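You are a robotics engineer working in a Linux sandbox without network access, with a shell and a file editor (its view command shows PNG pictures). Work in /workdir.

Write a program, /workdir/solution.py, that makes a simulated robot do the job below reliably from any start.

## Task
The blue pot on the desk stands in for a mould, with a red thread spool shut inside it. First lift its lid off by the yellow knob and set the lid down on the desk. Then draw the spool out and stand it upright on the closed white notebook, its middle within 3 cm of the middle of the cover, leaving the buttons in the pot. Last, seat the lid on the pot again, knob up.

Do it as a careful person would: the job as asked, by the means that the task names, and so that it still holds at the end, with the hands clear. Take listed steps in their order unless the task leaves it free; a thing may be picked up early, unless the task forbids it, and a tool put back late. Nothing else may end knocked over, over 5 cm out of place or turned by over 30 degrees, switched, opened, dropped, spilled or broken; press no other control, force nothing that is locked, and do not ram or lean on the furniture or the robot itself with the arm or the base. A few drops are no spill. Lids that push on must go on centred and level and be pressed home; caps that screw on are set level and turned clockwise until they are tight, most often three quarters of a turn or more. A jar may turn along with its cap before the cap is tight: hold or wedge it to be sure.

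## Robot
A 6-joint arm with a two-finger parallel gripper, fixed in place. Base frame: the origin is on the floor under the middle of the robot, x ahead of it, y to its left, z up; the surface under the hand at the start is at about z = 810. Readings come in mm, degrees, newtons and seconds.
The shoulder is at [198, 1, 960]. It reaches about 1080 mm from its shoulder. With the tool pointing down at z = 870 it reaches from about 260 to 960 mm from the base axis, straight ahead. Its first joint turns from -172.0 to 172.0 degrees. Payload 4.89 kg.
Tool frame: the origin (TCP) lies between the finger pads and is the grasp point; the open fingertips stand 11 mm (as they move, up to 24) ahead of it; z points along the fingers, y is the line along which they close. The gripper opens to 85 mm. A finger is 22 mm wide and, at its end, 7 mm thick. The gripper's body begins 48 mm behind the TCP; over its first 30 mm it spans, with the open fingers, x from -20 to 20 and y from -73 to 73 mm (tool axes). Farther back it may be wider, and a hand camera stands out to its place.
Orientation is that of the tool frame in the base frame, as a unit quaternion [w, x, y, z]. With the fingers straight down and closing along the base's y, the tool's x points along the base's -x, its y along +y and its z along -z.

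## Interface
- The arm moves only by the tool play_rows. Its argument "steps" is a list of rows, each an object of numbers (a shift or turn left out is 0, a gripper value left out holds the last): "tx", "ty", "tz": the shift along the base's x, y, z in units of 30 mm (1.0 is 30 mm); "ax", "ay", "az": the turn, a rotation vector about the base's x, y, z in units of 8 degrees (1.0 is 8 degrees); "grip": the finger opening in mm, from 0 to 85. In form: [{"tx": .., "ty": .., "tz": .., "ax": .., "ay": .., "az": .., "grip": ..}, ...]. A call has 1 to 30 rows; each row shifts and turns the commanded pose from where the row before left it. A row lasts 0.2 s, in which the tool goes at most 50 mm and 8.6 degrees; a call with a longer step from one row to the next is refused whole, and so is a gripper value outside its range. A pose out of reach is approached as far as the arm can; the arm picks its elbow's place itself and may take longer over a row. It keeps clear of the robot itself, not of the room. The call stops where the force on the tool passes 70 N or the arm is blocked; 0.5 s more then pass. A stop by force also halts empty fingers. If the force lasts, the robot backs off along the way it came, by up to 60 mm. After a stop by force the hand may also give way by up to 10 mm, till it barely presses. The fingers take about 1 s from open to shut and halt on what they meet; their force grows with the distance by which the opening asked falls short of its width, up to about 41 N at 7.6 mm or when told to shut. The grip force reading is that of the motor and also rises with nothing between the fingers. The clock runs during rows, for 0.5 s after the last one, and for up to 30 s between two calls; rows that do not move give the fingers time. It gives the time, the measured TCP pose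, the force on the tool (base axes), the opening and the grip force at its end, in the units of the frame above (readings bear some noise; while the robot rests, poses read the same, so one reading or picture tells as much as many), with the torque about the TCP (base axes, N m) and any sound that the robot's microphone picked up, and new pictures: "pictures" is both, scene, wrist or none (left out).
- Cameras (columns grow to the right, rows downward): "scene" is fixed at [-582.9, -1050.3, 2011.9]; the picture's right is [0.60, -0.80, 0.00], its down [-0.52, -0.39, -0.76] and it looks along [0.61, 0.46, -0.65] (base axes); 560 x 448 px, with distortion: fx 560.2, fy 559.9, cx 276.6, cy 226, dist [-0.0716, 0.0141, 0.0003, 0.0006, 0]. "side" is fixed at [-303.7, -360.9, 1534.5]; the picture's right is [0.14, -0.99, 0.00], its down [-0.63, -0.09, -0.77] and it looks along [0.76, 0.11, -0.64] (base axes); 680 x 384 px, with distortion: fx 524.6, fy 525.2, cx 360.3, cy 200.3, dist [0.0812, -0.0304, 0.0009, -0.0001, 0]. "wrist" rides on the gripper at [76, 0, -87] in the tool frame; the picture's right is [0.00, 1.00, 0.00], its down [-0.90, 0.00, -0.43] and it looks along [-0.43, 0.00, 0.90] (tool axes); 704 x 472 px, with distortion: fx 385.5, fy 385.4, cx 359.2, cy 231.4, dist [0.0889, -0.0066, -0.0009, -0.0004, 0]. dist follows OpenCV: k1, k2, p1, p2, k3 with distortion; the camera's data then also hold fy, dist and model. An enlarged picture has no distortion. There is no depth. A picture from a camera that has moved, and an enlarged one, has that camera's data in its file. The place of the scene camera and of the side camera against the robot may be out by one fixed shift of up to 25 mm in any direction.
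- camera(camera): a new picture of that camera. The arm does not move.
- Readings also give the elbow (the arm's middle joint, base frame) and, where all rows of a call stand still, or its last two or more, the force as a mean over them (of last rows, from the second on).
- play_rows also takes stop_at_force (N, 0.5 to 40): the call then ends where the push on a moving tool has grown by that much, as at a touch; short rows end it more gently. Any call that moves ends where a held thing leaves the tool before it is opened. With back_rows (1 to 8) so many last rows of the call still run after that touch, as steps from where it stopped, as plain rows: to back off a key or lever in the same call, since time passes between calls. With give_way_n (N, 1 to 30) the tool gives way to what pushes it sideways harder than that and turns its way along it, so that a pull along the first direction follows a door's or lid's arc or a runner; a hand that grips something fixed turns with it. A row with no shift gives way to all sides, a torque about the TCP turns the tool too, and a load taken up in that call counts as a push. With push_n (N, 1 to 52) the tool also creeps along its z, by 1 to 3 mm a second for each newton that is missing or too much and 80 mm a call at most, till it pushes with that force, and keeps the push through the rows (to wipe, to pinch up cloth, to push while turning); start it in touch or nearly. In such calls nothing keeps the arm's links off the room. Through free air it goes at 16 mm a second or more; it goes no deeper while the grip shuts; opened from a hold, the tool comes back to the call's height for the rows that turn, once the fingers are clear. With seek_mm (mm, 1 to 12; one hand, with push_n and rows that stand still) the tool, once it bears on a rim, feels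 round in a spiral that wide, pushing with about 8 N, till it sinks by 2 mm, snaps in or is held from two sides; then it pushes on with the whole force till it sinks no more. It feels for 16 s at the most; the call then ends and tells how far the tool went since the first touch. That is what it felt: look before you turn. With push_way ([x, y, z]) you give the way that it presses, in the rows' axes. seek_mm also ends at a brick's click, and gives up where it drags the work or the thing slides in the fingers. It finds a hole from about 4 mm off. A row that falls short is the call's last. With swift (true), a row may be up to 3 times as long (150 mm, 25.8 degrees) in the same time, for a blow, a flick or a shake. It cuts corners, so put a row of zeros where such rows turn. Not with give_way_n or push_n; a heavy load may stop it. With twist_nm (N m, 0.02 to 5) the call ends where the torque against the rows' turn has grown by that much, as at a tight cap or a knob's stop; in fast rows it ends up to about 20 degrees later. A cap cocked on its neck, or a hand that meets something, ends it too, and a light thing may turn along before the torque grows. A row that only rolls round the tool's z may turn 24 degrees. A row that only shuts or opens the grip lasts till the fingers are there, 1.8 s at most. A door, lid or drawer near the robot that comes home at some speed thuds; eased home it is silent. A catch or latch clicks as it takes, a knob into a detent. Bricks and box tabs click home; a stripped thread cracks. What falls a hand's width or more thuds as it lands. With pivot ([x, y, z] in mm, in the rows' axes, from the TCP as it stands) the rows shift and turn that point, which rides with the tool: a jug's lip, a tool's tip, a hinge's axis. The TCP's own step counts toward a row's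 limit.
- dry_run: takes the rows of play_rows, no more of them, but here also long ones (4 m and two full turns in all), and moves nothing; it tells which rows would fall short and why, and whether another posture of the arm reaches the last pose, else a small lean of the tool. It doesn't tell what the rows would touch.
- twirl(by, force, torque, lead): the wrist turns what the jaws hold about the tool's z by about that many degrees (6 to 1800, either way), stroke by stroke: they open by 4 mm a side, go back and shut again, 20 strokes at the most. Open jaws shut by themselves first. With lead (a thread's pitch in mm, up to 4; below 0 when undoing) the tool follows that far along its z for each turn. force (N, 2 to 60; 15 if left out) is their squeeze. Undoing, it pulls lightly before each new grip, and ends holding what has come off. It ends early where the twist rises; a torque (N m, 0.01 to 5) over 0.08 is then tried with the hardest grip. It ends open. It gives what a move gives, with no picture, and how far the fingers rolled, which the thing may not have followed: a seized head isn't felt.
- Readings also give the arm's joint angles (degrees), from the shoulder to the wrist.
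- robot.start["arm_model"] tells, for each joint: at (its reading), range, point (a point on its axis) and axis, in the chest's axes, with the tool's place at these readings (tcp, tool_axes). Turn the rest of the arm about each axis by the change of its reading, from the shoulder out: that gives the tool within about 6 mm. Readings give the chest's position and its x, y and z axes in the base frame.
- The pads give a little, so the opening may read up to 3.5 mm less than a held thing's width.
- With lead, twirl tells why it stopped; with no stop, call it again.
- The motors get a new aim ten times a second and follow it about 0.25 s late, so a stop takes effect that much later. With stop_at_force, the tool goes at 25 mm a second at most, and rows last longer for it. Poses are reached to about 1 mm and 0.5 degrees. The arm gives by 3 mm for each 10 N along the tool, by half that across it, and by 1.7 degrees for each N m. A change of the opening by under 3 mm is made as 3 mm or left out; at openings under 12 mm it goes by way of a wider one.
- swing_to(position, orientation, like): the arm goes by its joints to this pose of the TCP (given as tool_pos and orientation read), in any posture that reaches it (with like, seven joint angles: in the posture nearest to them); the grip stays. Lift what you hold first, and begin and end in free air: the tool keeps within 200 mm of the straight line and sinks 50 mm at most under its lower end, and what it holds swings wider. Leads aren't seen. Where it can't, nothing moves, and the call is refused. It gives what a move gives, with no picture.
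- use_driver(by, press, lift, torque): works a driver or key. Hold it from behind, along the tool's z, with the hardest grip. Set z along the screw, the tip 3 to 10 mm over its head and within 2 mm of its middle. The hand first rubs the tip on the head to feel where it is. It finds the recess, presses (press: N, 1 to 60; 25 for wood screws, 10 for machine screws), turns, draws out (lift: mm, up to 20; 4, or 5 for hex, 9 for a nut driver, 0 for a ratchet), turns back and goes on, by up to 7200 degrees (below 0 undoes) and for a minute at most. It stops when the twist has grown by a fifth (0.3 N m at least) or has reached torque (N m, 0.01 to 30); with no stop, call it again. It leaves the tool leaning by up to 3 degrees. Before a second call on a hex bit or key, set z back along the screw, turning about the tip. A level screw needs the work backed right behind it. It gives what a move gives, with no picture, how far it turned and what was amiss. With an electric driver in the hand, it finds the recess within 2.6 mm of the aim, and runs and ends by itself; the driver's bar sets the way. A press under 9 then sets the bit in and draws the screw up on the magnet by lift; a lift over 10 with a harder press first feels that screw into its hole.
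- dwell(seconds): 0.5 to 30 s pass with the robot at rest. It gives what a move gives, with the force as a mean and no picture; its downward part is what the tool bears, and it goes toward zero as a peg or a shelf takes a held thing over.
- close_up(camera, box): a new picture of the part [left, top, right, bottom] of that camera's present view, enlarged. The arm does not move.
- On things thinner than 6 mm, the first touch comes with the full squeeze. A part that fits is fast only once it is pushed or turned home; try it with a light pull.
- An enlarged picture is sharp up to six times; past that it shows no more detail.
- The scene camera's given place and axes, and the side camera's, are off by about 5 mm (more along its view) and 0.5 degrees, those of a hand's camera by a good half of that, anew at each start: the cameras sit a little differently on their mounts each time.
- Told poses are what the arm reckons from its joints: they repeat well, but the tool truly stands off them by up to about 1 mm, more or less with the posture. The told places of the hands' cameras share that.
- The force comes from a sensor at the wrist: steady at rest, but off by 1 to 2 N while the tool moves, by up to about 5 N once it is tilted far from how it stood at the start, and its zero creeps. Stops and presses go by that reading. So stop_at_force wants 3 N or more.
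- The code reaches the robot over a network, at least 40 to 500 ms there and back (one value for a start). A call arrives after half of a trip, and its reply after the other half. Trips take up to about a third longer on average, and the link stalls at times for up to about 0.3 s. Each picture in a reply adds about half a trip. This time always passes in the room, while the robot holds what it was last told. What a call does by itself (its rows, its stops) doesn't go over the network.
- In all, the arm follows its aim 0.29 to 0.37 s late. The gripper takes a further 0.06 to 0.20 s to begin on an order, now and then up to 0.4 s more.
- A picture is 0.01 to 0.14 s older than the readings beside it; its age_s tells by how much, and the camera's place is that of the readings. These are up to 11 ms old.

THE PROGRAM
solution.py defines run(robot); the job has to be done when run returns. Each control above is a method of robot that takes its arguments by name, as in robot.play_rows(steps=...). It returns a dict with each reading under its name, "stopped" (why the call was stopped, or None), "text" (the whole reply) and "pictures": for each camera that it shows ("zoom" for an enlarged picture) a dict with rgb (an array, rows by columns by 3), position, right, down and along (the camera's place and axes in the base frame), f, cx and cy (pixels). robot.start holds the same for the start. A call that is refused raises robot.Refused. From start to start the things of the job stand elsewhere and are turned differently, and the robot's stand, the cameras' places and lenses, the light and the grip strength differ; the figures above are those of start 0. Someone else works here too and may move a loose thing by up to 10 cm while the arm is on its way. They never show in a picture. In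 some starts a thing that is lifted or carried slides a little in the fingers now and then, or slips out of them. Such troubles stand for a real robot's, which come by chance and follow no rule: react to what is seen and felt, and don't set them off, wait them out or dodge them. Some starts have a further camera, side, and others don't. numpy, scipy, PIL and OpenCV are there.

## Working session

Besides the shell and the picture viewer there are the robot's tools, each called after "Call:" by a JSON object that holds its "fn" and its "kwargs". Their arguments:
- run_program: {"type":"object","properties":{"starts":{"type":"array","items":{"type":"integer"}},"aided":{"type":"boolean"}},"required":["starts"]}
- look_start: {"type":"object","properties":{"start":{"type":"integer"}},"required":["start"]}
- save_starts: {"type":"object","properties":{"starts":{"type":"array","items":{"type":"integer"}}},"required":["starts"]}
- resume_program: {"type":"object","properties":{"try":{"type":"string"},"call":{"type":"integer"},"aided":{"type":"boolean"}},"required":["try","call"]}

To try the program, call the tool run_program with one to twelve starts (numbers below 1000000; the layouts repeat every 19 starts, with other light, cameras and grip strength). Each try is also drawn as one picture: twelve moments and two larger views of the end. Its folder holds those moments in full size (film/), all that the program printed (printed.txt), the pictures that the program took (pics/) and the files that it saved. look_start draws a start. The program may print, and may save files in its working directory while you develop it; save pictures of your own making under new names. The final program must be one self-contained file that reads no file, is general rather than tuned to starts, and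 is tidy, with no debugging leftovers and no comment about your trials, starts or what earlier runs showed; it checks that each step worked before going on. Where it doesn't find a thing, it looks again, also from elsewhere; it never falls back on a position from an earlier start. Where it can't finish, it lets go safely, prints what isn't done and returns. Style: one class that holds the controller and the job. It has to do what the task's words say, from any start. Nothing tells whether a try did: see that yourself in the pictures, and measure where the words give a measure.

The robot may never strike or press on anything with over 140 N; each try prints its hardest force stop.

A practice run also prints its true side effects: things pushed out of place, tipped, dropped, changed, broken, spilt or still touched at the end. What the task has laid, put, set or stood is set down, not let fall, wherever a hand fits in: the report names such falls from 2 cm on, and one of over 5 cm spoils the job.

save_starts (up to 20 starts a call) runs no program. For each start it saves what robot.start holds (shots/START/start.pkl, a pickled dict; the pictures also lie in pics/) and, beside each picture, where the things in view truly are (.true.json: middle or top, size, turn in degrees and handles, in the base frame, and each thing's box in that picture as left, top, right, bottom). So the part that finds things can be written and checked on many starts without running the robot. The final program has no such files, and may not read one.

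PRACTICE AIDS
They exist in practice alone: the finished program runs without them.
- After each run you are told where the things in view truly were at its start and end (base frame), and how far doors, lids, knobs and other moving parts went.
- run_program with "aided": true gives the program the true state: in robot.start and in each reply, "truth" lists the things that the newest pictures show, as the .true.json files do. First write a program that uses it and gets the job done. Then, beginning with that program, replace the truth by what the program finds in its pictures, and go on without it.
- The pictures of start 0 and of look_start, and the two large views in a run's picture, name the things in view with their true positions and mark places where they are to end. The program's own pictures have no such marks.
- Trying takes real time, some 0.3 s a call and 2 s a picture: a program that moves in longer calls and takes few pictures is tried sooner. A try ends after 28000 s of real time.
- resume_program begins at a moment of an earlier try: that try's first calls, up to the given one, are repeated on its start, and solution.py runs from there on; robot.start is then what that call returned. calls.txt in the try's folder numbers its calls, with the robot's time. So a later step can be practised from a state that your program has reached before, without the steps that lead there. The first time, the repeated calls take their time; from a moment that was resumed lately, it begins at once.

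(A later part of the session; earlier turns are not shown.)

```bash
cd /workdir && ls && wc -l job.py tail.py && sed -n 1,420p job.py
```

```text
aided1.py
base_dev.py
e1.py
e2.py
ed.py
exp_head.py
job.py
lg.py
logs.py
m_scene.png
m_side.png
m_wrist.png
mk.py
mont.py
pics
res.py
runs
sheet.py
shots
solution.py
start0
summ.py
t1.py
t2.py
t3.py
t4.py
t5.py
t6.py
t7.py
t_cal.py
t_col.py
t_desk.py
t_lid.py
t_mask.py
t_off.py
t_sp.py
tab.py
tail.py
util.py
v.png
v2.png
vis.py
 1086 job.py
   61 tail.py
 1147 total
"""Lift the lid off the pot, stand the spool on the notebook and seat the lid again.

Lengths are in mm, angles in degrees and forces in N.  A pose is [x, y, z, yaw, pitch, roll].
With all three angles zero the fingers point down and the hand's camera looks towards +x;
a positive pitch raises the camera.
"""
import cv2
import numpy as np
from scipy.ndimage import maximum_filter1d
from scipy.optimize import least_squares, minimize
from scipy.spatial.transform import Rotation

DESK = 810.0
CRUISE = DESK + 235            # TCP height: fingers over the things, wrist under the shelf
REACH = (340.0, 850.0)         # comfortable distances of the TCP from the robot
FINGER_TIP = 24.4              # nearly shut fingertips, ahead of the TCP
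FINGERS_DOWN = Rotation.from_quat([0, 1, 0, 0])
UP = np.array([0.0, 0.0, 1.0])

POT_RADIUS, POT_RIM = 68.0, DESK + 131
RIM_PERIOD = 360 / 14          # the inside of the rim is a polygon
LID_RADIUS = 69.0
LID_EDGE, LID_FOOT = 32.0, 40.0    # the lid's edge and underside, below the knob's middle
KNOB_RADIUS, KNOB_SEATED = 10.4, DESK + 165
KNOB_GRIP = 14.0               # TCP above the knob's middle
SPOOL_RADIUS, SPOOL_HALF = 14.0, 21.5
THREAD_RADIUS, THREAD_HALF, FLANGE = 11.6, 16.0, 5.0
SPOOL_TOP_IN_POT = DESK + 50.5
PINCH, FULL_GRIP = 7.0, 33.0   # how much of the spool the fingers cover, in the pot and outside
BOOK_LENGTH, BOOK_WIDTH, COVER = 185.0, 99.0, DESK + 18

CELL = 4.0                     # of the height map
LEVELS = (190, 170, 150, 130, 110, 90, 75, 60, 45, 32, 22, 12, 0)
# Hue, its tolerance, least saturation and least value.
COLOURS = {"yellow": (48, 14, 0.55, 0.12), "blue": (228, 14, 0.58, 0.03),
           "red": (349, 19, 0.5, 0.07)}

# What the hand carries, as balls [x, y, z, radius] in the tool frame.
NO_LOAD = np.empty((0, 4))
SPOOL_LOAD = np.array([[0, 0, 25, 15], [0, 0, 46, 15]], float)
LID_LOAD = np.array([[r * np.cos(a), r * np.sin(a), 44, 10]
                     for r in (30, 60) for a in np.radians(range(0, 360, 20))])


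class MouldJob:
    """Finds the things with the cameras, moves them, and checks each step."""

    def __init__(self, robot):
        self.robot = robot
        joints = robot.start["joint angles"]
        self.pose = np.array([0, 0, 0, joints[0] - joints[-1], 0, 0], float)
        self.read(robot.start, 1.0)
        self.home = self.pose
        self.mount = np.zeros(6)       # how the hand's camera stands off its told place
        self.lid_radius = LID_RADIUS   # as that camera sees it
        self.held = False
        self.failed_grasps = set()
        self.pot = self.lid = self.book = self.parking = None
        self.desk_colour = self.facing = self.wall = None
        self.cells = self.heights = self.bare = self.things = None

    # ------------------------------------------------------------------ small geometry

    @staticmethod
    def wrap(angle):
        return (angle + 180) % 360 - 180

    @staticmethod
    def heading(vector):
        return np.degrees(np.arctan2(vector[1], vector[0]))

    @staticmethod
    def towards(angle):
        return np.array([np.cos(np.radians(angle)), np.sin(np.radians(angle))])

    @staticmethod
    def apart(a, b):
        """Horizontal distance."""
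        return np.linalg.norm(np.asarray(a)[..., :2] - np.asarray(b)[..., :2], axis=-1)

    @staticmethod
    def at(xy, z, yaw, pitch=0.0):
        return np.array([xy[0], xy[1], z, yaw, pitch, 0.0])

    @staticmethod
    def rotation(pose):
        return Rotation.from_euler("ZYX", pose[3:], degrees=True) * FINGERS_DOWN

    @staticmethod
    def raised(pose, by):
        return pose + [0, 0, by, 0, 0, 0]

    def backed(self, pose, by):
        """The pose, drawn back along the fingers."""
        return pose - np.r_[self.rotation(pose).apply(UP) * by, 0, 0, 0]

    def overhead(self, pose):
        """The pose at the greatest height at which the wrist stays under the shelf."""
        return self.raised(pose, CRUISE - min(1.5 * abs(pose[4]), 30) - pose[2])

    @staticmethod
    def require(condition, trouble):
        if not condition:
            raise RuntimeError(trouble)

    # ------------------------------------------------------------------ moving

    def read(self, reply, trust):
        """Take in a reply and draw the reckoned pose towards the measured one."""
        self.reply = reply
        turn = Rotation.from_quat(np.roll(reply["orientation"], -1)) * FINGERS_DOWN.inv()
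        self.measured = np.r_[reply["tool_pos"], turn.as_euler("ZYX", degrees=True)]
        self.measured[3] = self.pose[3] + self.wrap(self.measured[3] - self.pose[3])
        self.pose = self.pose + trust * (self.measured - self.pose)

    def play(self, goals, stride, trust=0.4, grip=None, look=False, **options):
        """Go through the poses in straight lines.  False if the arm stopped short."""
        track = [self.pose]
        for goal in goals:
            change = np.abs(goal - track[-1])
            count = np.ceil(max(np.linalg.norm(change[:3]) / stride, change[3:].sum() / 8, 1))
            track.extend(np.linspace(track[-1], goal, int(count) + 1)[1:])
        rows = []
        for a, b in zip(track, track[1:]):
            turn = (self.rotation(b) * self.rotation(a).inv()).as_rotvec(degrees=True)
            values = np.r_[(b - a)[:3] / 30, turn / 8].tolist()
            rows.append(dict(zip(("tx", "ty", "tz", "ax", "ay", "az"), values)))
        if grip is not None:
            rows[0]["grip"] = grip
        for first in range(0, len(rows), 30):
            last = min(first + 30, len(rows))
            pictures = "wrist" if look and last == len(rows) else "none"
            reply = self.robot.play_rows(steps=rows[first:last], pictures=pictures, **options)
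            if reply["stopped"] or np.linalg.norm(reply["tool_pos"] - track[last][:3]) > 6:
                self.pose = track[(first + last) // 2]
                self.read(reply, 1.0)
                return False
            self.pose = track[last]
            self.read(reply, trust)
        return True

    def move(self, *goals, stride=30, grip=None, look=False):
        """Move through free air; with look, return the hand camera's picture at the end."""
        arrived = self.play(goals, stride, grip=grip, look=look)
        self.require(arrived, f"a move ended early ({self.reply['stopped']})")
        return self.reply["pictures"]["wrist"] if look else None

    def travel(self, goal, grip=None, look=False):
        """Take the empty hand up, across and down to the goal."""
        route = [self.overhead(self.pose), self.overhead(goal), goal]
        if self.apart(goal, self.pose) < 8 and np.abs(goal - self.pose)[3:].max() < 8:
            route = [goal]
        return self.move(*route, grip=grip, look=look)

    def route(self, start, goal, load):
        """Poses that take a load to the goal, no higher than the things on the way make it need."""
        route = np.linspace(start, goal, int(self.apart(goal, start) / 35) + 2)
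        route[1:-1, 2] = min(start[2], goal[2])
        for pose in route:
            while pose[2] < self.overhead(pose)[2] and self.crowding(pose, 28, load, 10) > 0:
                pose[2] = min(pose[2] + 6, self.overhead(pose)[2])
        need = maximum_filter1d(route[:, 2], 3)
        route[:, 2] = np.minimum(np.maximum.accumulate(need),
                                 np.maximum.accumulate(need[::-1])[::-1])
        return [*route, goal]

    def carry(self, goal, load):
        return self.move(*self.route(self.pose, goal, load), stride=36, look=True)

    def feel(self, goal, force=4, stride=3):
        """Move slowly towards the goal.  True if something was touched on the way."""
        return not self.play([goal], stride, trust=0.0, stop_at_force=force)

    def press(self, depth):
        """Aim a little below where the hand rests, so that it bears on what it touches."""
        self.play([self.raised(self.pose, -depth)], 1, trust=0.0)

    def jaws(self, opening):
        self.read(self.robot.play_rows(steps=[{"grip": opening}]), 0.0)
        return self.reply["grip_width"]

    def look(self):
        return self.robot.camera(camera="wrist")["pictures"]["wrist"]

    def holding(self):
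        slipped = "left the tool" in (self.reply["stopped"] or "")
        self.held = self.held and not slipped and self.reply["grip_width"] > 15
        return self.held

    def touch_down(self, lowest):
        """Lower the load until it rests on something, and return the TCP's height there."""
        touched = self.feel(self.raised(self.pose, lowest - self.pose[2]), force=3.5)
        self.require(self.holding(), "the load slipped out of the fingers")
        self.require(touched, "nothing was felt under the load")
        return self.measured[2]

    def release(self):
        """Open the fingers a little and draw them clear."""
        self.jaws(min(self.reply["grip_width"] + 16, 85))
        self.held = False
        self.move(self.backed(self.pose, 45), stride=15)

    def let_go(self):
        """After a trouble: set down whatever is held, open and rise."""
        in_pot = self.pot is not None and self.apart(self.pose, self.pot) < POT_RADIUS
        if self.holding():
            self.feel(self.raised(self.pose, DESK + FINGER_TIP - self.pose[2]), stride=5)
        if self.held or not in_pot:    # hands that open wide within the rim wedge in it
            self.jaws(min(self.reply["grip_width"] + (6 if in_pot else 16), 85))
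        self.held = False
        if self.pose[2] < CRUISE - 60:
            self.play([self.backed(self.pose, 30)], 15)
        self.play([self.overhead(self.pose), self.at(self.pose, CRUISE, self.pose[3])], 30)

    # ------------------------------------------------------------------ camera geometry

    def viewpoint(self, picture, mount=None):
        """A hand picture's true place and axes (rows: right, down, along)."""
        mount = self.mount if mount is None else mount
        axes = np.array([picture["right"], picture["down"], picture["along"]], float)
        turn = Rotation.from_rotvec(mount[3:], degrees=True).as_matrix()
        return picture["position"] + mount[:3] @ axes, turn @ axes

    def rays(self, picture, pixels, mount=None):
        eye, axes = self.viewpoint(picture, mount)
        lens = np.array([[picture["f"], 0, picture["cx"]],
                         [0, picture.get("fy", picture["f"]), picture["cy"]], [0, 0, 1]], float)
        flat = cv2.undistortPoints(np.array(pixels, float).reshape(-1, 1, 2), lens,
                                   np.array(picture.get("dist", np.zeros(5)), float))[:, 0]
        ways = np.c_[flat, np.ones(len(flat))] @ axes
        return eye, ways / np.linalg.norm(ways, axis=1, keepdims=True)

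    def on_plane(self, picture, pixels, z):
        eye, ways = self.rays(picture, pixels)
        return eye + ways * (z - eye[2]) / np.minimum(ways[:, 2:], -1e-3)

    def project(self, picture, points):
        """The pixels of points; far outside the picture for points that can't be seen."""
        eye, axes = self.viewpoint(picture)
        x, y, depth = np.moveaxis((points - eye) @ axes.T, -1, 0)
        x, y = np.clip(np.array([x, y]) / np.maximum(depth, 1e-3), -1.5, 1.5)
        k1, k2, p1, p2, k3 = picture.get("dist", np.zeros(5))
        r2 = x * x + y * y
        radial = 1 + r2 * (k1 + r2 * (k2 + r2 * k3))
        u = x * radial + 2 * p1 * x * y + p2 * (r2 + 2 * x * x)
        v = y * radial + 2 * p2 * x * y + p1 * (r2 + 2 * y * y)
        return np.stack([picture["f"] * u + picture["cx"],
                         picture.get("fy", picture["f"]) * v + picture["cy"]], axis=-1)

    def from_above(self, picture, image, cells, z):
        """An image of the picture's size, laid out on a grid of cells at height z."""
        pixels = self.project(picture, np.dstack([cells, np.full(cells.shape[:2], z)]))
        return cv2.remap(image.astype(np.float32), pixels.astype(np.float32), None,
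                         cv2.INTER_LINEAR)

    @staticmethod
    def grid(middle, half, step):
        span = np.arange(-half, half + step / 2, step)
        return np.dstack(np.meshgrid(middle[0] + span, middle[1] + span))

    # ------------------------------------------------------------------ colours and outlines

    @staticmethod
    def mask(picture, colour):
        hue, tolerance, saturation, value = COLOURS[colour]
        smooth = cv2.GaussianBlur(picture["rgb"].astype(np.float32) / 255, (0, 0), 0.7)
        h, s, v = cv2.split(cv2.cvtColor(smooth, cv2.COLOR_RGB2HSV))
        return ((np.abs((h - hue + 180) % 360 - 180) < tolerance) & (s > saturation)
                & (v > value)).astype(np.uint8)

    @staticmethod
    def tones(picture):
        """Redness, yellowness and brightness, all as logarithms."""
        smooth = np.log(cv2.GaussianBlur(picture["rgb"].astype(np.float32), (0, 0), 1.5) + 4)
        red, green, blue = cv2.split(smooth)
        return red - green, green - blue, (red + green + blue) / 3

    @staticmethod
    def outlines(mask, least):
        """The outlines of a mask's blobs of at least that many pixels, the largest first."""
        found = cv2.findContours(mask, cv2.RETR_EXTERNAL, cv2.CHAIN_APPROX_NONE)[0]
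        return [outline[:, 0].astype(np.float32)
                for outline in sorted(found, key=cv2.contourArea, reverse=True)
                if cv2.contourArea(outline) >= least]

    def bare_desk(self, picture):
        """The pixels that show the desk's own top: large smooth regions of its colour."""
        redness, yellowness, brightness = self.tones(picture)
        redness = cv2.GaussianBlur(redness, (0, 0), 1.5) - self.desk_colour[0]
        slope = np.hypot(*np.gradient(brightness))
        smooth = (redness > -0.045) & (redness < 0.14) & (slope < max(0.035, 4 * np.median(slope)))
        smooth &= np.abs(yellowness - self.desk_colour[1]) < 0.2
        kernel = np.ones((5, 5), np.uint8)
        count, regions = cv2.connectedComponents(
            cv2.morphologyEx(smooth.astype(np.uint8), cv2.MORPH_OPEN, kernel), connectivity=4)
        areas = np.bincount(regions.ravel(), minlength=count)
        means = np.bincount(regions.ravel(), redness.ravel(), count) / np.maximum(areas, 1)
        desk = (areas > 1500) & (means > -0.02) & (np.arange(count) > 0)
        return cv2.dilate(desk[regions].astype(np.uint8), kernel)

    def learn_desk_colour(self, pictures):
        """The desk is the redder of the two large classes of greyish pixels."""
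        tones = np.hstack([np.reshape(self.tones(p), (3, -1))[:, ::7] for p in pictures])
        tones = tones[:, np.abs(tones[0]) < 0.3]
        split = tones[0].mean()
        for _ in range(10):
            redder = tones[0] > split
            split = (tones[0, redder].mean() + tones[0, ~redder].mean()) / 2
        self.desk_colour = np.median(tones[:, redder], axis=1)

    # ------------------------------------------------------------------ finding the lid

    def knob_outline(self, picture):
        """The outline of the largest yellow blob that is set in blue, or None."""
        blue = self.mask(picture, "blue")
        ring = self.towards(np.arange(0, 360, 15)).T
        for outline in self.outlines(self.mask(picture, "yellow"), 3):
            middle, radius = cv2.minEnclosingCircle(outline)
            pixels = (middle + ring * (1.3 * radius + 3)).astype(np.float32)
            if cv2.remap(blue, pixels[None], None, cv2.INTER_NEAREST).mean() > 0.25:
                return outline
        return None

    def knob_in(self, picture):
        """The knob's middle, from the cone of rays that graze it, or None."""
        outline = self.knob_outline(picture)
        if outline is None or len(outline) < 30:
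            return None
        eye, ways = self.rays(picture, outline)
        keep = np.ones(len(ways), bool)
        for _ in range(4):
            axis = np.linalg.lstsq(ways[keep], np.ones(keep.sum()), rcond=None)[0]
            half_angle = np.arccos(min(1 / np.linalg.norm(axis), 1))
            axis /= np.linalg.norm(axis)
            off = np.abs(np.arccos(np.clip(ways @ axis, -1, 1)) - half_angle)
            keep = off <= max(2.2 * np.median(off), 1 / picture["f"])
        return eye + axis * KNOB_RADIUS / np.sin(half_angle + 0.5 / picture["f"])

    def rough_knob(self, pictures, z):
        """Where the first of the pictures that shows the knob puts it at height z, or None."""
        for picture in pictures:
            outline = self.knob_outline(picture)
            if outline is not None:
                place = self.on_plane(picture, outline.mean(axis=0), z)[0]
                if np.hypot(*place[:2]) < REACH[1] + 150:
                    return place
        return None

    def lid_in(self, picture):
        """The knob's place and the lid's tilt, from the knob's ray and the lid's edge."""
        knob = self.knob_in(picture)
        edges = self.outlines(self.mask(picture, "blue"), 500)
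        if knob is None or not edges:
            return None
        pixel = tuple(self.project(picture, knob).tolist())
        edge = max(edges, key=lambda outline: cv2.pointPolygonTest(outline, pixel, True))
        eye, ways = self.rays(picture, edge[::3])

        def gaps(guess):
            normal = np.r_[guess[1:], 1.0] / np.linalg.norm(np.r_[guess[1:], 1.0])
            middle = (knob - eye) * guess[0] - LID_EDGE * normal
            points = ways * (middle @ normal / (ways @ normal))[:, None]
            return np.linalg.norm(points - middle, axis=1) - self.lid_radius

        best = min(([scale, x, y] for scale in np.arange(0.85, 1.25, 0.02)
                    for x in (0, -0.12, 0.12) for y in (0, -0.12, 0.12)),
                   key=lambda guess: np.minimum(np.abs(gaps(guess)), 4).sum())
        for slack in (3, 1, 0.5):
            best = least_squares(gaps, best, loss="arctan", f_scale=slack).x
        if np.mean(np.abs(gaps(best)) < 1.5) < 0.25:
            return None
        return eye + (knob - eye) * best[0], np.degrees(np.arctan(np.hypot(*best[1:])))

    def circle_in(self, picture, z, radius):
        """The middle of the best blue circle of that radius at height z, or None."""
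        random = np.random.default_rng(0)
        best, best_count = None, 0
        for outline in self.outlines(self.mask(picture, "blue"), 2000):
            points = self.on_plane(picture, outline, z)[:, :2]
            a, b = points[random.integers(len(points), size=(2, 400))]
            half = np.linalg.norm(b - a, axis=1, keepdims=True) / 2 + 1e-6
            inward = (b - a)[:, ::-1] * [1, -1] / (2 * half)
            middles = (a + b) / 2 + inward * np.sqrt(np.maximum(radius ** 2 - half ** 2, 0))
            votes = np.abs(self.apart(points[None], middles[:, None]) - radius) < 2
            middle, size = middles[votes.sum(axis=1).argmax()], radius
            for slack in (3, 2, 1, 1):
                on = points[np.abs(self.apart(points, middle) - size) < slack]
                fit = np.linalg.lstsq(np.c_[2 * on, np.ones(len(on))], (on ** 2).sum(axis=1),
                                      rcond=None)[0]
                middle, size = fit[:2], np.sqrt(max(fit[2] + fit[:2] @ fit[:2], 0))
            sectors = len(np.unique(self.heading((on - middle).T) // 10))
            if sectors >= 16 and abs(size - radius) < 4 and sectors > best_count:
                best, best_count = middle, sectors
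        return best

    def calibrate(self, pictures):
        """Fit the camera's mount so that all views of the seated knob meet.  False if not."""
        knobs = [self.knob_in(picture) for picture in pictures]
        if any(knob is None for knob in knobs):
            return False
        pixels = [self.project(picture, knob) for picture, knob in zip(pictures, knobs)]

        def misses(guess):
            knob = np.r_[guess[6:], KNOB_SEATED]
            rays = [self.rays(p, pixel, guess[:6]) for p, pixel in zip(pictures, pixels)]
            return np.r_[np.ravel([np.cross(way[0], knob - eye) for eye, way in rays]),
                         guess[:3] / 30, guess[3:6] / 3]

        fit = least_squares(misses, np.r_[np.zeros(6), knobs[-1][:2]])
        if np.linalg.norm(fit.fun) > 1.5:
            return False
        self.mount, self.pot = fit.x[:6], fit.x[6:]
        self.lid = np.r_[self.pot, KNOB_SEATED]
        seen = self.lid_in(pictures[-1])
        if seen is not None:
            eye = self.viewpoint(pictures[-1])[0]
            self.lid_radius *= (eye[2] - KNOB_SEATED) / (eye[2] - seen[0][2])
        return seen is not None

    # ------------------------------------------------------------------ the desk and its things
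```

```bash
cd /workdir && sed -n 420,800p job.py
```

```text
    # ------------------------------------------------------------------ the desk and its things

    def map_desk(self, pictures):
        """Bound the height of everything on the desk: space is free on a ray to bare desk."""
        self.cells = self.grid(self.pot, 720, CELL)
        self.heights = np.full(self.cells.shape[:2], float(LEVELS[0]))
        masks = [self.bare_desk(picture) for picture in pictures]
        for level in LEVELS:
            for picture, mask in zip(pictures, masks):
                self.heights[self.from_above(picture, mask, self.cells, DESK + level) > 0.5] = level
        parts = cv2.connectedComponents((self.heights == 0).astype(np.uint8))[1]
        self.bare = parts == np.bincount(parts[parts > 0]).argmax()
        if self.wall is None:
            hull = cv2.convexHull(self.cells[self.bare].astype(np.float32))[:, 0]
            angles = self.heading(self.pot) + np.arange(-50, 50, 0.5)
            self.facing = angles[((hull - self.pot) @ self.towards(angles)).max(axis=0).argmin()]
            self.wall = (hull @ self.towards(self.facing)).max()
        depths = self.from_wall(self.cells)
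        self.heights[(depths > np.percentile(depths[self.bare], 93)) & (self.heights > 32)] = 32
        self.heights += DESK

    def from_wall(self, xy):
        return self.wall - np.asarray(xy)[..., :2] @ self.towards(self.facing)

    def in_reach(self, xy):
        distance = self.apart(xy, [0, 0])
        return (distance > REACH[0]) & (distance < REACH[1])

    def view(self, xy, yaw, back=0.0):
        """A picture from cruising height, with the hand that far short of the place."""
        place = xy[:2] - back * self.towards(yaw)
        place = place - max(115 - self.from_wall(place), 0) * self.towards(self.facing)
        place = place * np.clip(np.hypot(*place), *REACH) / np.hypot(*place)
        return self.travel(self.at(place, CRUISE, yaw), grip=85, look=True)

    def survey(self, pictures=()):
        """Look over the desk from its front and from over the pot, and map it."""
        pictures = list(pictures) or [self.view(self.pot, self.facing + turn) for turn in (-75, 75)]
        front = self.pot - (290 - self.from_wall(self.pot)) * self.towards(self.facing)
        for offset in (0, -230, -460, 230, 460):
            place = front + offset * self.towards(self.facing + 90)
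            ahead = self.apart(self.cells, place + 110 * self.towards(self.facing)) < 90
            if offset == 0 or self.bare[ahead].mean() > 0.3:
                pictures.append(self.view(place, self.facing))
                self.map_desk(pictures)
        return pictures

    def notebook_in(self, pictures, near, half):
        """The middle and long axis of the smooth pale rectangle of the cover's size, or None."""
        cells = self.grid(near, half + 110, 2)
        votes, weight = 0, 1e-3
        for picture in pictures:
            redness, _, brightness = self.tones(picture)
            slope = np.hypot(*np.gradient(brightness))
            cool = redness < self.desk_colour[0] - 0.1
            hidden = self.mask(picture, "blue") | self.mask(picture, "red")
            shown = (hidden == 0) & ~(cool & (brightness < self.desk_colour[2] - 0.2))
            pale = cool & (brightness > self.desk_colour[2] + 0.15) & (slope < 0.05)
            votes += self.from_above(picture, np.where(pale, 1, -1) * shown, cells, COVER)
            weight += self.from_above(picture, shown, cells, COVER)
        votes = votes / np.maximum(weight, 1) * (self.from_wall(cells) > 0)
        offsets, best = self.grid([0, 0], 116, 2), (0.5, None)
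        for angle in range(0, 180, 3):
            outside = np.maximum(np.abs(offsets @ self.towards(angle)) - BOOK_LENGTH / 2,
                                 np.abs(offsets @ self.towards(angle + 90)) - BOOK_WIDTH / 2)
            inner, border = outside < -2, (outside > 0) & (outside < 10)
            kernel = 0.65 * inner / inner.sum() - 0.35 * border / border.sum()
            scores = cv2.filter2D(votes.astype(np.float32), -1, kernel,
                                  borderType=cv2.BORDER_CONSTANT)
            if scores.max() > best[0]:
                best = scores.max(), np.r_[cells.reshape(-1, 2)[scores.argmax()], angle]
        return best[1]

    def find_notebook(self, pictures, near, half):
        """Take the notebook's place from the pictures.  False if they don't show it."""
        book = self.notebook_in(pictures, near, half)
        self.book = self.book if book is None else book
        return book is not None

    def on_notebook(self, xy):
        offset = np.asarray(xy)[..., :2] - self.book[:2]
        return ((np.abs(offset @ self.towards(self.book[2])) < BOOK_LENGTH / 2)
                & (np.abs(offset @ self.towards(self.book[2] + 90)) < BOOK_WIDTH / 2))

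    def note_things(self, lid=True):
        """Make the map to plan with: the height bounds, with the known shapes put in."""
        self.heights[self.on_notebook(self.cells)] = COVER
        self.things = self.heights.copy()
        from_pot = self.apart(self.cells, self.pot)
        self.things[(from_pot < POT_RADIUS + 25) & (self.things > POT_RIM)] = POT_RIM
        self.things[from_pot < POT_RADIUS] = POT_RIM
        if lid:
            from_lid = self.apart(self.cells, self.lid)
            self.things[from_lid < LID_RADIUS] = self.lid[2] - 12
            self.things[from_lid < KNOB_RADIUS + CELL] = self.lid[2] + 12

    def crowding(self, pose, opening, load=NO_LOAD, margin=5.0, support=DESK):
        """How far the hand, wrist and load come within the margin of things and the wall."""
        pad = opening / 2
        side = np.array([[7, pad + 3.5, 20, 4], [-7, pad + 3.5, 20, 4], [0, pad + 4, 5, 8],
                         [0, pad + 8, -12, 12], [0, pad + 10, -35, 19], [0, 33 + pad / 2, -62, 20]])
        balls = np.vstack([side, side * [1, -1, 1, 1], load,
                           [[0, 0, -65, 24], [0, 0, -105, 42], [0, 0, -150, 44], [0, 0, -195, 50],
                            [0, 0, -245, 62], [76, 0, -92, 22], [55, 0, -115, 18]]])
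        turn = self.rotation(pose)
        centres = pose[:3] + turn.apply(balls[:, :3])
        right = np.r_[self.towards(self.heading(pose) - 90), 0]
        inward = np.cross(turn.apply(UP), right)
        wrist = pose[:3] - 242 * turn.apply(UP) + 100 * inward / np.linalg.norm(inward)
        centres = np.vstack([centres, wrist, wrist + 127 * right])
        radii = np.r_[balls[:, 3], 55, 60]
        gaps = self.from_wall(centres)
        for index, (centre, radius) in enumerate(zip(centres, radii + margin)):
            first = np.maximum((centre[:2] - radius - self.cells[0, 0]) // CELL, 0).astype(int)
            last = first + int(2 * radius / CELL) + 2
            window = np.s_[first[1]:last[1], first[0]:last[0]]
            tall = self.things[window] > max(support + 5, centre[2] - radius)
            if tall.any():
                over = np.maximum(centre[2] - self.things[window][tall], 0)
                distance = np.hypot(self.apart(self.cells[window][tall], centre), over).min()
                gaps[index] = min(gaps[index], distance)
        return np.maximum(margin + radii - gaps, 0).sum()

    def roomiest_yaw(self, xy, z, opening, support=DESK, wish=None):
        """The yaw near the wished one that leaves the upright hand most room there."""
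        wish = self.facing if wish is None else wish
        return min(self.facing + np.arange(-90, 91, 15), key=lambda yaw: abs(yaw - wish) / 15
                   + self.crowding(self.at(xy, z, yaw), opening, margin=15, support=support))

    def room(self):
        """For each cell, how far the bare desk reaches round it."""
        bare = self.bare & ~self.on_notebook(self.cells)
        return cv2.distanceTransform(bare.astype(np.uint8), cv2.DIST_L2, 5) * CELL

    def choose_parking(self):
        """A bare patch for the lid: roomy, off the wall, and not far from the pot."""
        room = self.room()
        fit = (room > LID_RADIUS + 5) & (self.from_wall(self.cells) > 100) & self.in_reach(self.cells)
        self.require(fit.any(), "no free patch of desk was found for the lid")
        from_pot = np.abs(self.apart(self.cells, self.pot) - 3 * LID_RADIUS)
        score = 8 * np.minimum(room, LID_RADIUS + 30) - from_pot
        self.parking = self.cells[fit][score[fit].argmax()]

    # ------------------------------------------------------------------ finding the spool

    def spool_top_in(self, picture):
        """The middle of the pale disc on the pot's dark floor, or None."""
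        cells = self.grid(self.pot, 48, 0.25)
        pale = np.sqrt(picture["rgb"][..., :2].mean(axis=2) + 4)
        pale = self.from_above(picture, pale, cells, SPOOL_TOP_IN_POT)
        offset = self.apart(self.grid([0, 0], 17, 0.25), [0, 0]) - SPOOL_RADIUS
        inner, outer = (offset > -3.5) & (offset < 0), (offset > 0) & (offset < 3)
        scores = cv2.filter2D(pale, -1, inner / inner.sum() - outer / outer.sum())
        scores[self.apart(cells, self.pot) > 30] = 0
        return cells.reshape(-1, 2)[scores.argmax()] if scores.max() > 1.6 else None

    def threads_in(self, picture):
        """The places over the desk of red blobs that are no larger than the thread."""
        places = []
        for outline in self.outlines(self.mask(picture, "red"), 25):
            flat = self.on_plane(picture, outline, DESK + 22)
            middle = flat.mean(axis=0)
            if (8 < self.apart(flat, middle).max() < 40 and self.from_wall(middle) > 0
                    and self.apart(self.cells[self.bare], middle).min() < 100):
                places.append(middle)
        return places

    def spool_shapes(self, picture, middle, axis):
        """Points in the picture that span the thread, and the flange that hides part of it."""
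        if axis @ (self.viewpoint(picture)[0] - middle) < 0:
            axis = -axis
        ring = self.towards(np.arange(0, 360, 18)).T @ np.linalg.svd(axis[None])[2][1:]
        rings = ((-THREAD_HALF, THREAD_RADIUS), (THREAD_HALF, THREAD_RADIUS),
                 (SPOOL_HALF - FLANGE, SPOOL_RADIUS), (SPOOL_HALF, SPOOL_RADIUS))
        points = np.array([middle + along * axis + radius * ring for along, radius in rings])
        return self.project(picture, points).reshape(2, -1, 2)

    def thread_misfit(self, pictures, near):
        """A function that tells how badly a pose of the spool explains the red pixels."""
        patches = []
        for picture in pictures:
            corner = self.project(picture, near)
            size = int(110 * picture["f"] / np.linalg.norm(near - picture["position"]))
            corner = np.round(corner - size / 2)
            cut = np.float32([[1, 0, -corner[0]], [0, 1, -corner[1]]])
            red, shown = (cv2.warpAffine(image.astype(np.float32), cut, (size, size)) for image in
                          (self.mask(picture, "red"), 1 - self.mask(picture, "blue")))
            patches.append((picture, corner, red, shown))

        def misfit(middle, axis):
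            wrong = total = 0.0
            for picture, corner, red, shown in patches:
                drawn = np.zeros(np.multiply(red.shape, 3), np.uint8)
                for shape, value in zip(self.spool_shapes(picture, middle, axis), (255, 0)):
                    hull = cv2.convexHull((((shape - corner) * 3 + 1) * 16).astype(np.int32))
                    cv2.fillConvexPoly(drawn, hull, value, shift=4)
                drawn = cv2.resize(drawn, red.shape, interpolation=cv2.INTER_AREA) / 255 * shown
                wrong += np.abs(drawn - red).sum()
                total += (drawn + red).sum()
            return wrong / (total + 1)

        return misfit

    def hole_evidence(self, pictures, face, axis):
        """Above zero if that end of the spool shows a hole, below if it's plain, zero if unseen."""
        scores = []
        for picture in pictures:
            sight = picture["position"] - face
            if sight @ axis > 0.25 * np.linalg.norm(sight):
                size = int(5 * picture["f"] / np.linalg.norm(sight)) * 2 + 1
                disc = cv2.getStructuringElement(cv2.MORPH_ELLIPSE, (size, size))
                green = cv2.GaussianBlur(picture["rgb"][..., 1].astype(np.float32), (0, 0), 0.7)
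                filled = cv2.morphologyEx(green, cv2.MORPH_CLOSE, disc)
                pixel = tuple(self.project(picture, face).tolist())
                dip, pale = (cv2.getRectSubPix(image, (size, size), pixel)[disc > 0].max()
                             for image in (filled - green, filled))
                scores.append(dip / pale - 0.25)
        return max(scores, default=0.0)

    def fit_spool(self, pictures, near):
        """The middle and axis that explain the pictures best, favouring poses of plain rest."""
        misfit = self.thread_misfit(pictures, near)

        def axis_of(pose):
            level, rise = self.towards(4 * pose[4])
            return np.r_[level * self.towards(4 * pose[2]), rise]

        def refine(pose, free, steps):
            """Vary the first so many of x, y, azimuth / 4, z and elevation / 4."""
            def cost(values):
                trial = np.r_[values, pose[free:]]
                return misfit(trial[[0, 1, 3]], axis_of(trial))
            simplex = pose[:free] + np.vstack([np.zeros(free), 4 * np.eye(free)])
            fit = minimize(cost, pose[:free], method="Nelder-Mead",
                           options={"initial_simplex": simplex, "maxfev": steps})
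            return fit.fun, np.r_[fit.x, pose[free:]]

        ahead = near[:2] + 10 * self.towards(self.facing)
        fits = [refine(np.r_[ahead, 0, z + SPOOL_HALF, 90 / 4], 2, 60) for z in (DESK, COVER)]
        fits += [refine(np.r_[near[:2], azimuth / 4, z + SPOOL_RADIUS, 0], 3, 90)
                 for z in (DESK, COVER) for azimuth in (0, 60, 120)]
        fits.sort(key=lambda fit: fit[0])
        leaning = [refine(refine(pose, 5, 200)[1], 5, 200) for _, pose in fits[:3]]
        error, pose = min(fits + [(error + 0.06, pose) for error, pose in leaning],
                          key=lambda fit: fit[0])
        self.require(error < 0.35, "the views of the spool did not agree")
        return pose[[0, 1, 3]], axis_of(pose)

    def locate_spool(self, near):
        """The spool's middle, its axis (towards the end with the hole) and the views of it."""
        pictures, places = [], []
        for turn in (0, -65, 65, -110, 110):
            picture = self.view(near, self.facing + turn, back=70)
            seen = [place for place in self.threads_in(picture) if self.apart(place, near) < 130]
            if seen:
                near = seen[0]
                pictures.append(picture)
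                places.append(near)
            if len(pictures) == 3:
                break
        self.require(len(pictures) >= 2, "the spool was not seen from two sides")
        middle, axis = self.fit_spool(pictures, np.mean(places, axis=0))
        axis = max((axis, -axis), key=lambda way:
                   self.hole_evidence(pictures, middle + SPOOL_HALF * way, way))
        return middle, axis, pictures

    # ------------------------------------------------------------------ handling the lid

    def find_lid(self):
        """Bring the open fingers to rest over the knob, once it lies still; return the tilt."""
        for _ in range(3):
            seen = self.lid_in(self.view(self.lid, self.facing))
            if seen is not None:
                break
            rough = self.rough_knob([self.look()], self.lid[2])
            if rough is None:
                rough = self.rough_knob(self.survey(), DESK + LID_FOOT)
            self.require(rough is not None, "the lid's knob was not found")
            self.lid = rough
        for _ in range(6):
            self.require(seen is not None, "the lid was lost from view")
            self.lid = seen[0]
            self.note_things(lid=False)
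            yaw = self.roomiest_yaw(self.lid, self.lid[2] + KNOB_GRIP, 45, self.lid[2] - LID_EDGE)
            hover = self.at(self.lid, self.lid[2] + KNOB_GRIP + 36, yaw)
            seen = self.lid_in(self.travel(hover, grip=45, look=True))
            if seen is not None and self.apart(seen[0], self.lid) < 5:
                again = self.lid_in(self.look())
                if again is not None and self.apart(again[0], seen[0]) < 1:
                    self.lid = again[0]
                    return again[1]
            seen = self.lid_in(self.view(self.lid, self.facing))
        raise RuntimeError("the lid did not come to rest")

    def take_lid(self):
        """Grip the knob and lift the lid a little.  Returns how its edge showed in the hand."""
        grasp = self.at(self.lid, self.lid[2] + KNOB_GRIP, self.pose[3])
        self.move(self.raised(grasp, 30))
        if self.feel(grasp, stride=5):
            self.require(self.measured[2] < grasp[2] + 7, "the fingers met something over the knob")
            self.move(self.raised(self.pose, 2.5))
        picture = self.look()
        knob, edge = self.knob_in(picture), self.edge_in_hand(picture)
        self.require(knob is not None and edge is not None
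                     and self.apart(*self.project(picture, np.array([knob, self.lid]))) < 10,
                     "the knob is not between the fingers")
        self.require(19 < self.jaws(0) < 26, "the fingers did not close on the knob")
        self.held = True
        self.move(self.raised(self.pose, 16), stride=8)
        return edge

    def edge_in_hand(self, picture):
        """Where the middle of the lid's edge shows in the tool frame, at the grip, or None."""
        z = self.measured[2] - KNOB_GRIP - LID_EDGE
        middle = self.circle_in(picture, z, self.lid_radius)
        if middle is None:
            return None
        return self.rotation(self.measured).inv().apply(np.r_[middle, z] - self.measured[:3])

    def park_lid(self):
        """Set the held lid down on the free patch of desk."""
        rest = DESK + LID_FOOT + KNOB_GRIP
        self.note_things(lid=False)
        self.lid = np.r_[(self.pose[:2] + self.parking) / 2, DESK + LID_FOOT]
        self.carry(self.at(self.parking, rest + 26, self.roomiest_yaw(self.parking, rest, 45)),
                   LID_LOAD)
        self.lid[:2] = self.parking
        self.touch_down(rest - 8)
        self.release()

    # ------------------------------------------------------------------ handling the spool

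    def find_open_pot(self):
        """Measure the pot's rim from straight above, once the pot stands still."""
        for _ in range(6):
            middle = self.circle_in(self.view(self.pot, self.facing), POT_RIM, POT_RADIUS)
            if middle is None:
                found = (self.circle_in(picture, POT_RIM, POT_RADIUS) for picture in self.survey())
                middle = next((middle for middle in found if middle is not None), None)
                self.require(middle is not None, "the open pot was not found")
            moved, self.pot = self.apart(middle, self.pot), middle
            if moved < 3:
                return
        raise RuntimeError("the pot did not come to rest")

    def deepest_yaw(self, hover):
        """Feel at which yaw the hand's knuckles sink furthest into the polygonal rim."""
        turns, heights = np.array([0, 1, -1]) * RIM_PERIOD / 3, []
        for turn in turns:
            probe = hover + [0, 0, 0, turn, 0, 0]
            self.move(probe, stride=8)
            self.feel(self.raised(probe, SPOOL_TOP_IN_POT + 12 - probe[2]), force=3, stride=1)
            heights.append(self.measured[2])
            hover = self.raised(hover, heights[0] + 6 - hover[2])
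            self.move(self.raised(self.pose, hover[2] - self.pose[2]), stride=8)
        tried = np.arange(-RIM_PERIOD / 2, RIM_PERIOD / 2, 0.25)
        phase = (turns - tried[:, None]) / RIM_PERIOD % 1
        floors = heights - 13.2 * phase * (1 - phase)
        best = floors.std(axis=1).argmin()
        return hover[3] + tried[best], floors[best].mean()

    def draw_spool(self):
        """Pinch the spool's top as deep as the pot's rim lets the hand in.  False if it's gone."""
        self.find_open_pot()
        self.note_things()
        goal = self.over_notebook(PINCH)
        yaw = self.roomiest_yaw(self.pot, POT_RIM + 10, 34, POT_RIM, wish=goal[3])
        picture = self.travel(self.at(self.pot, POT_RIM + 39, yaw), grip=34, look=True)
        middle = self.circle_in(picture, POT_RIM, POT_RADIUS)
        self.require(middle is not None and self.apart(middle, self.pot) < 4, "the pot has moved")
        self.pot = middle
        top = self.spool_top_in(picture)
        if top is None:
            return False
        offset = self.apart(top, self.pot)
        place = self.pot + (top - self.pot) * max(1 - 4 / max(offset, 1), 0)
        if offset > 2.5:
            yaw = self.facing + self.wrap(2 * (self.heading(top - self.pot) - self.facing)) / 2
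        hover = self.at(place, SPOOL_TOP_IN_POT + FINGER_TIP + 6, yaw)
        self.move(self.raised(hover, self.pose[2] - hover[2]))
        self.require(not self.feel(hover, force=6, stride=5), "the hand did not fit into the pot")
```

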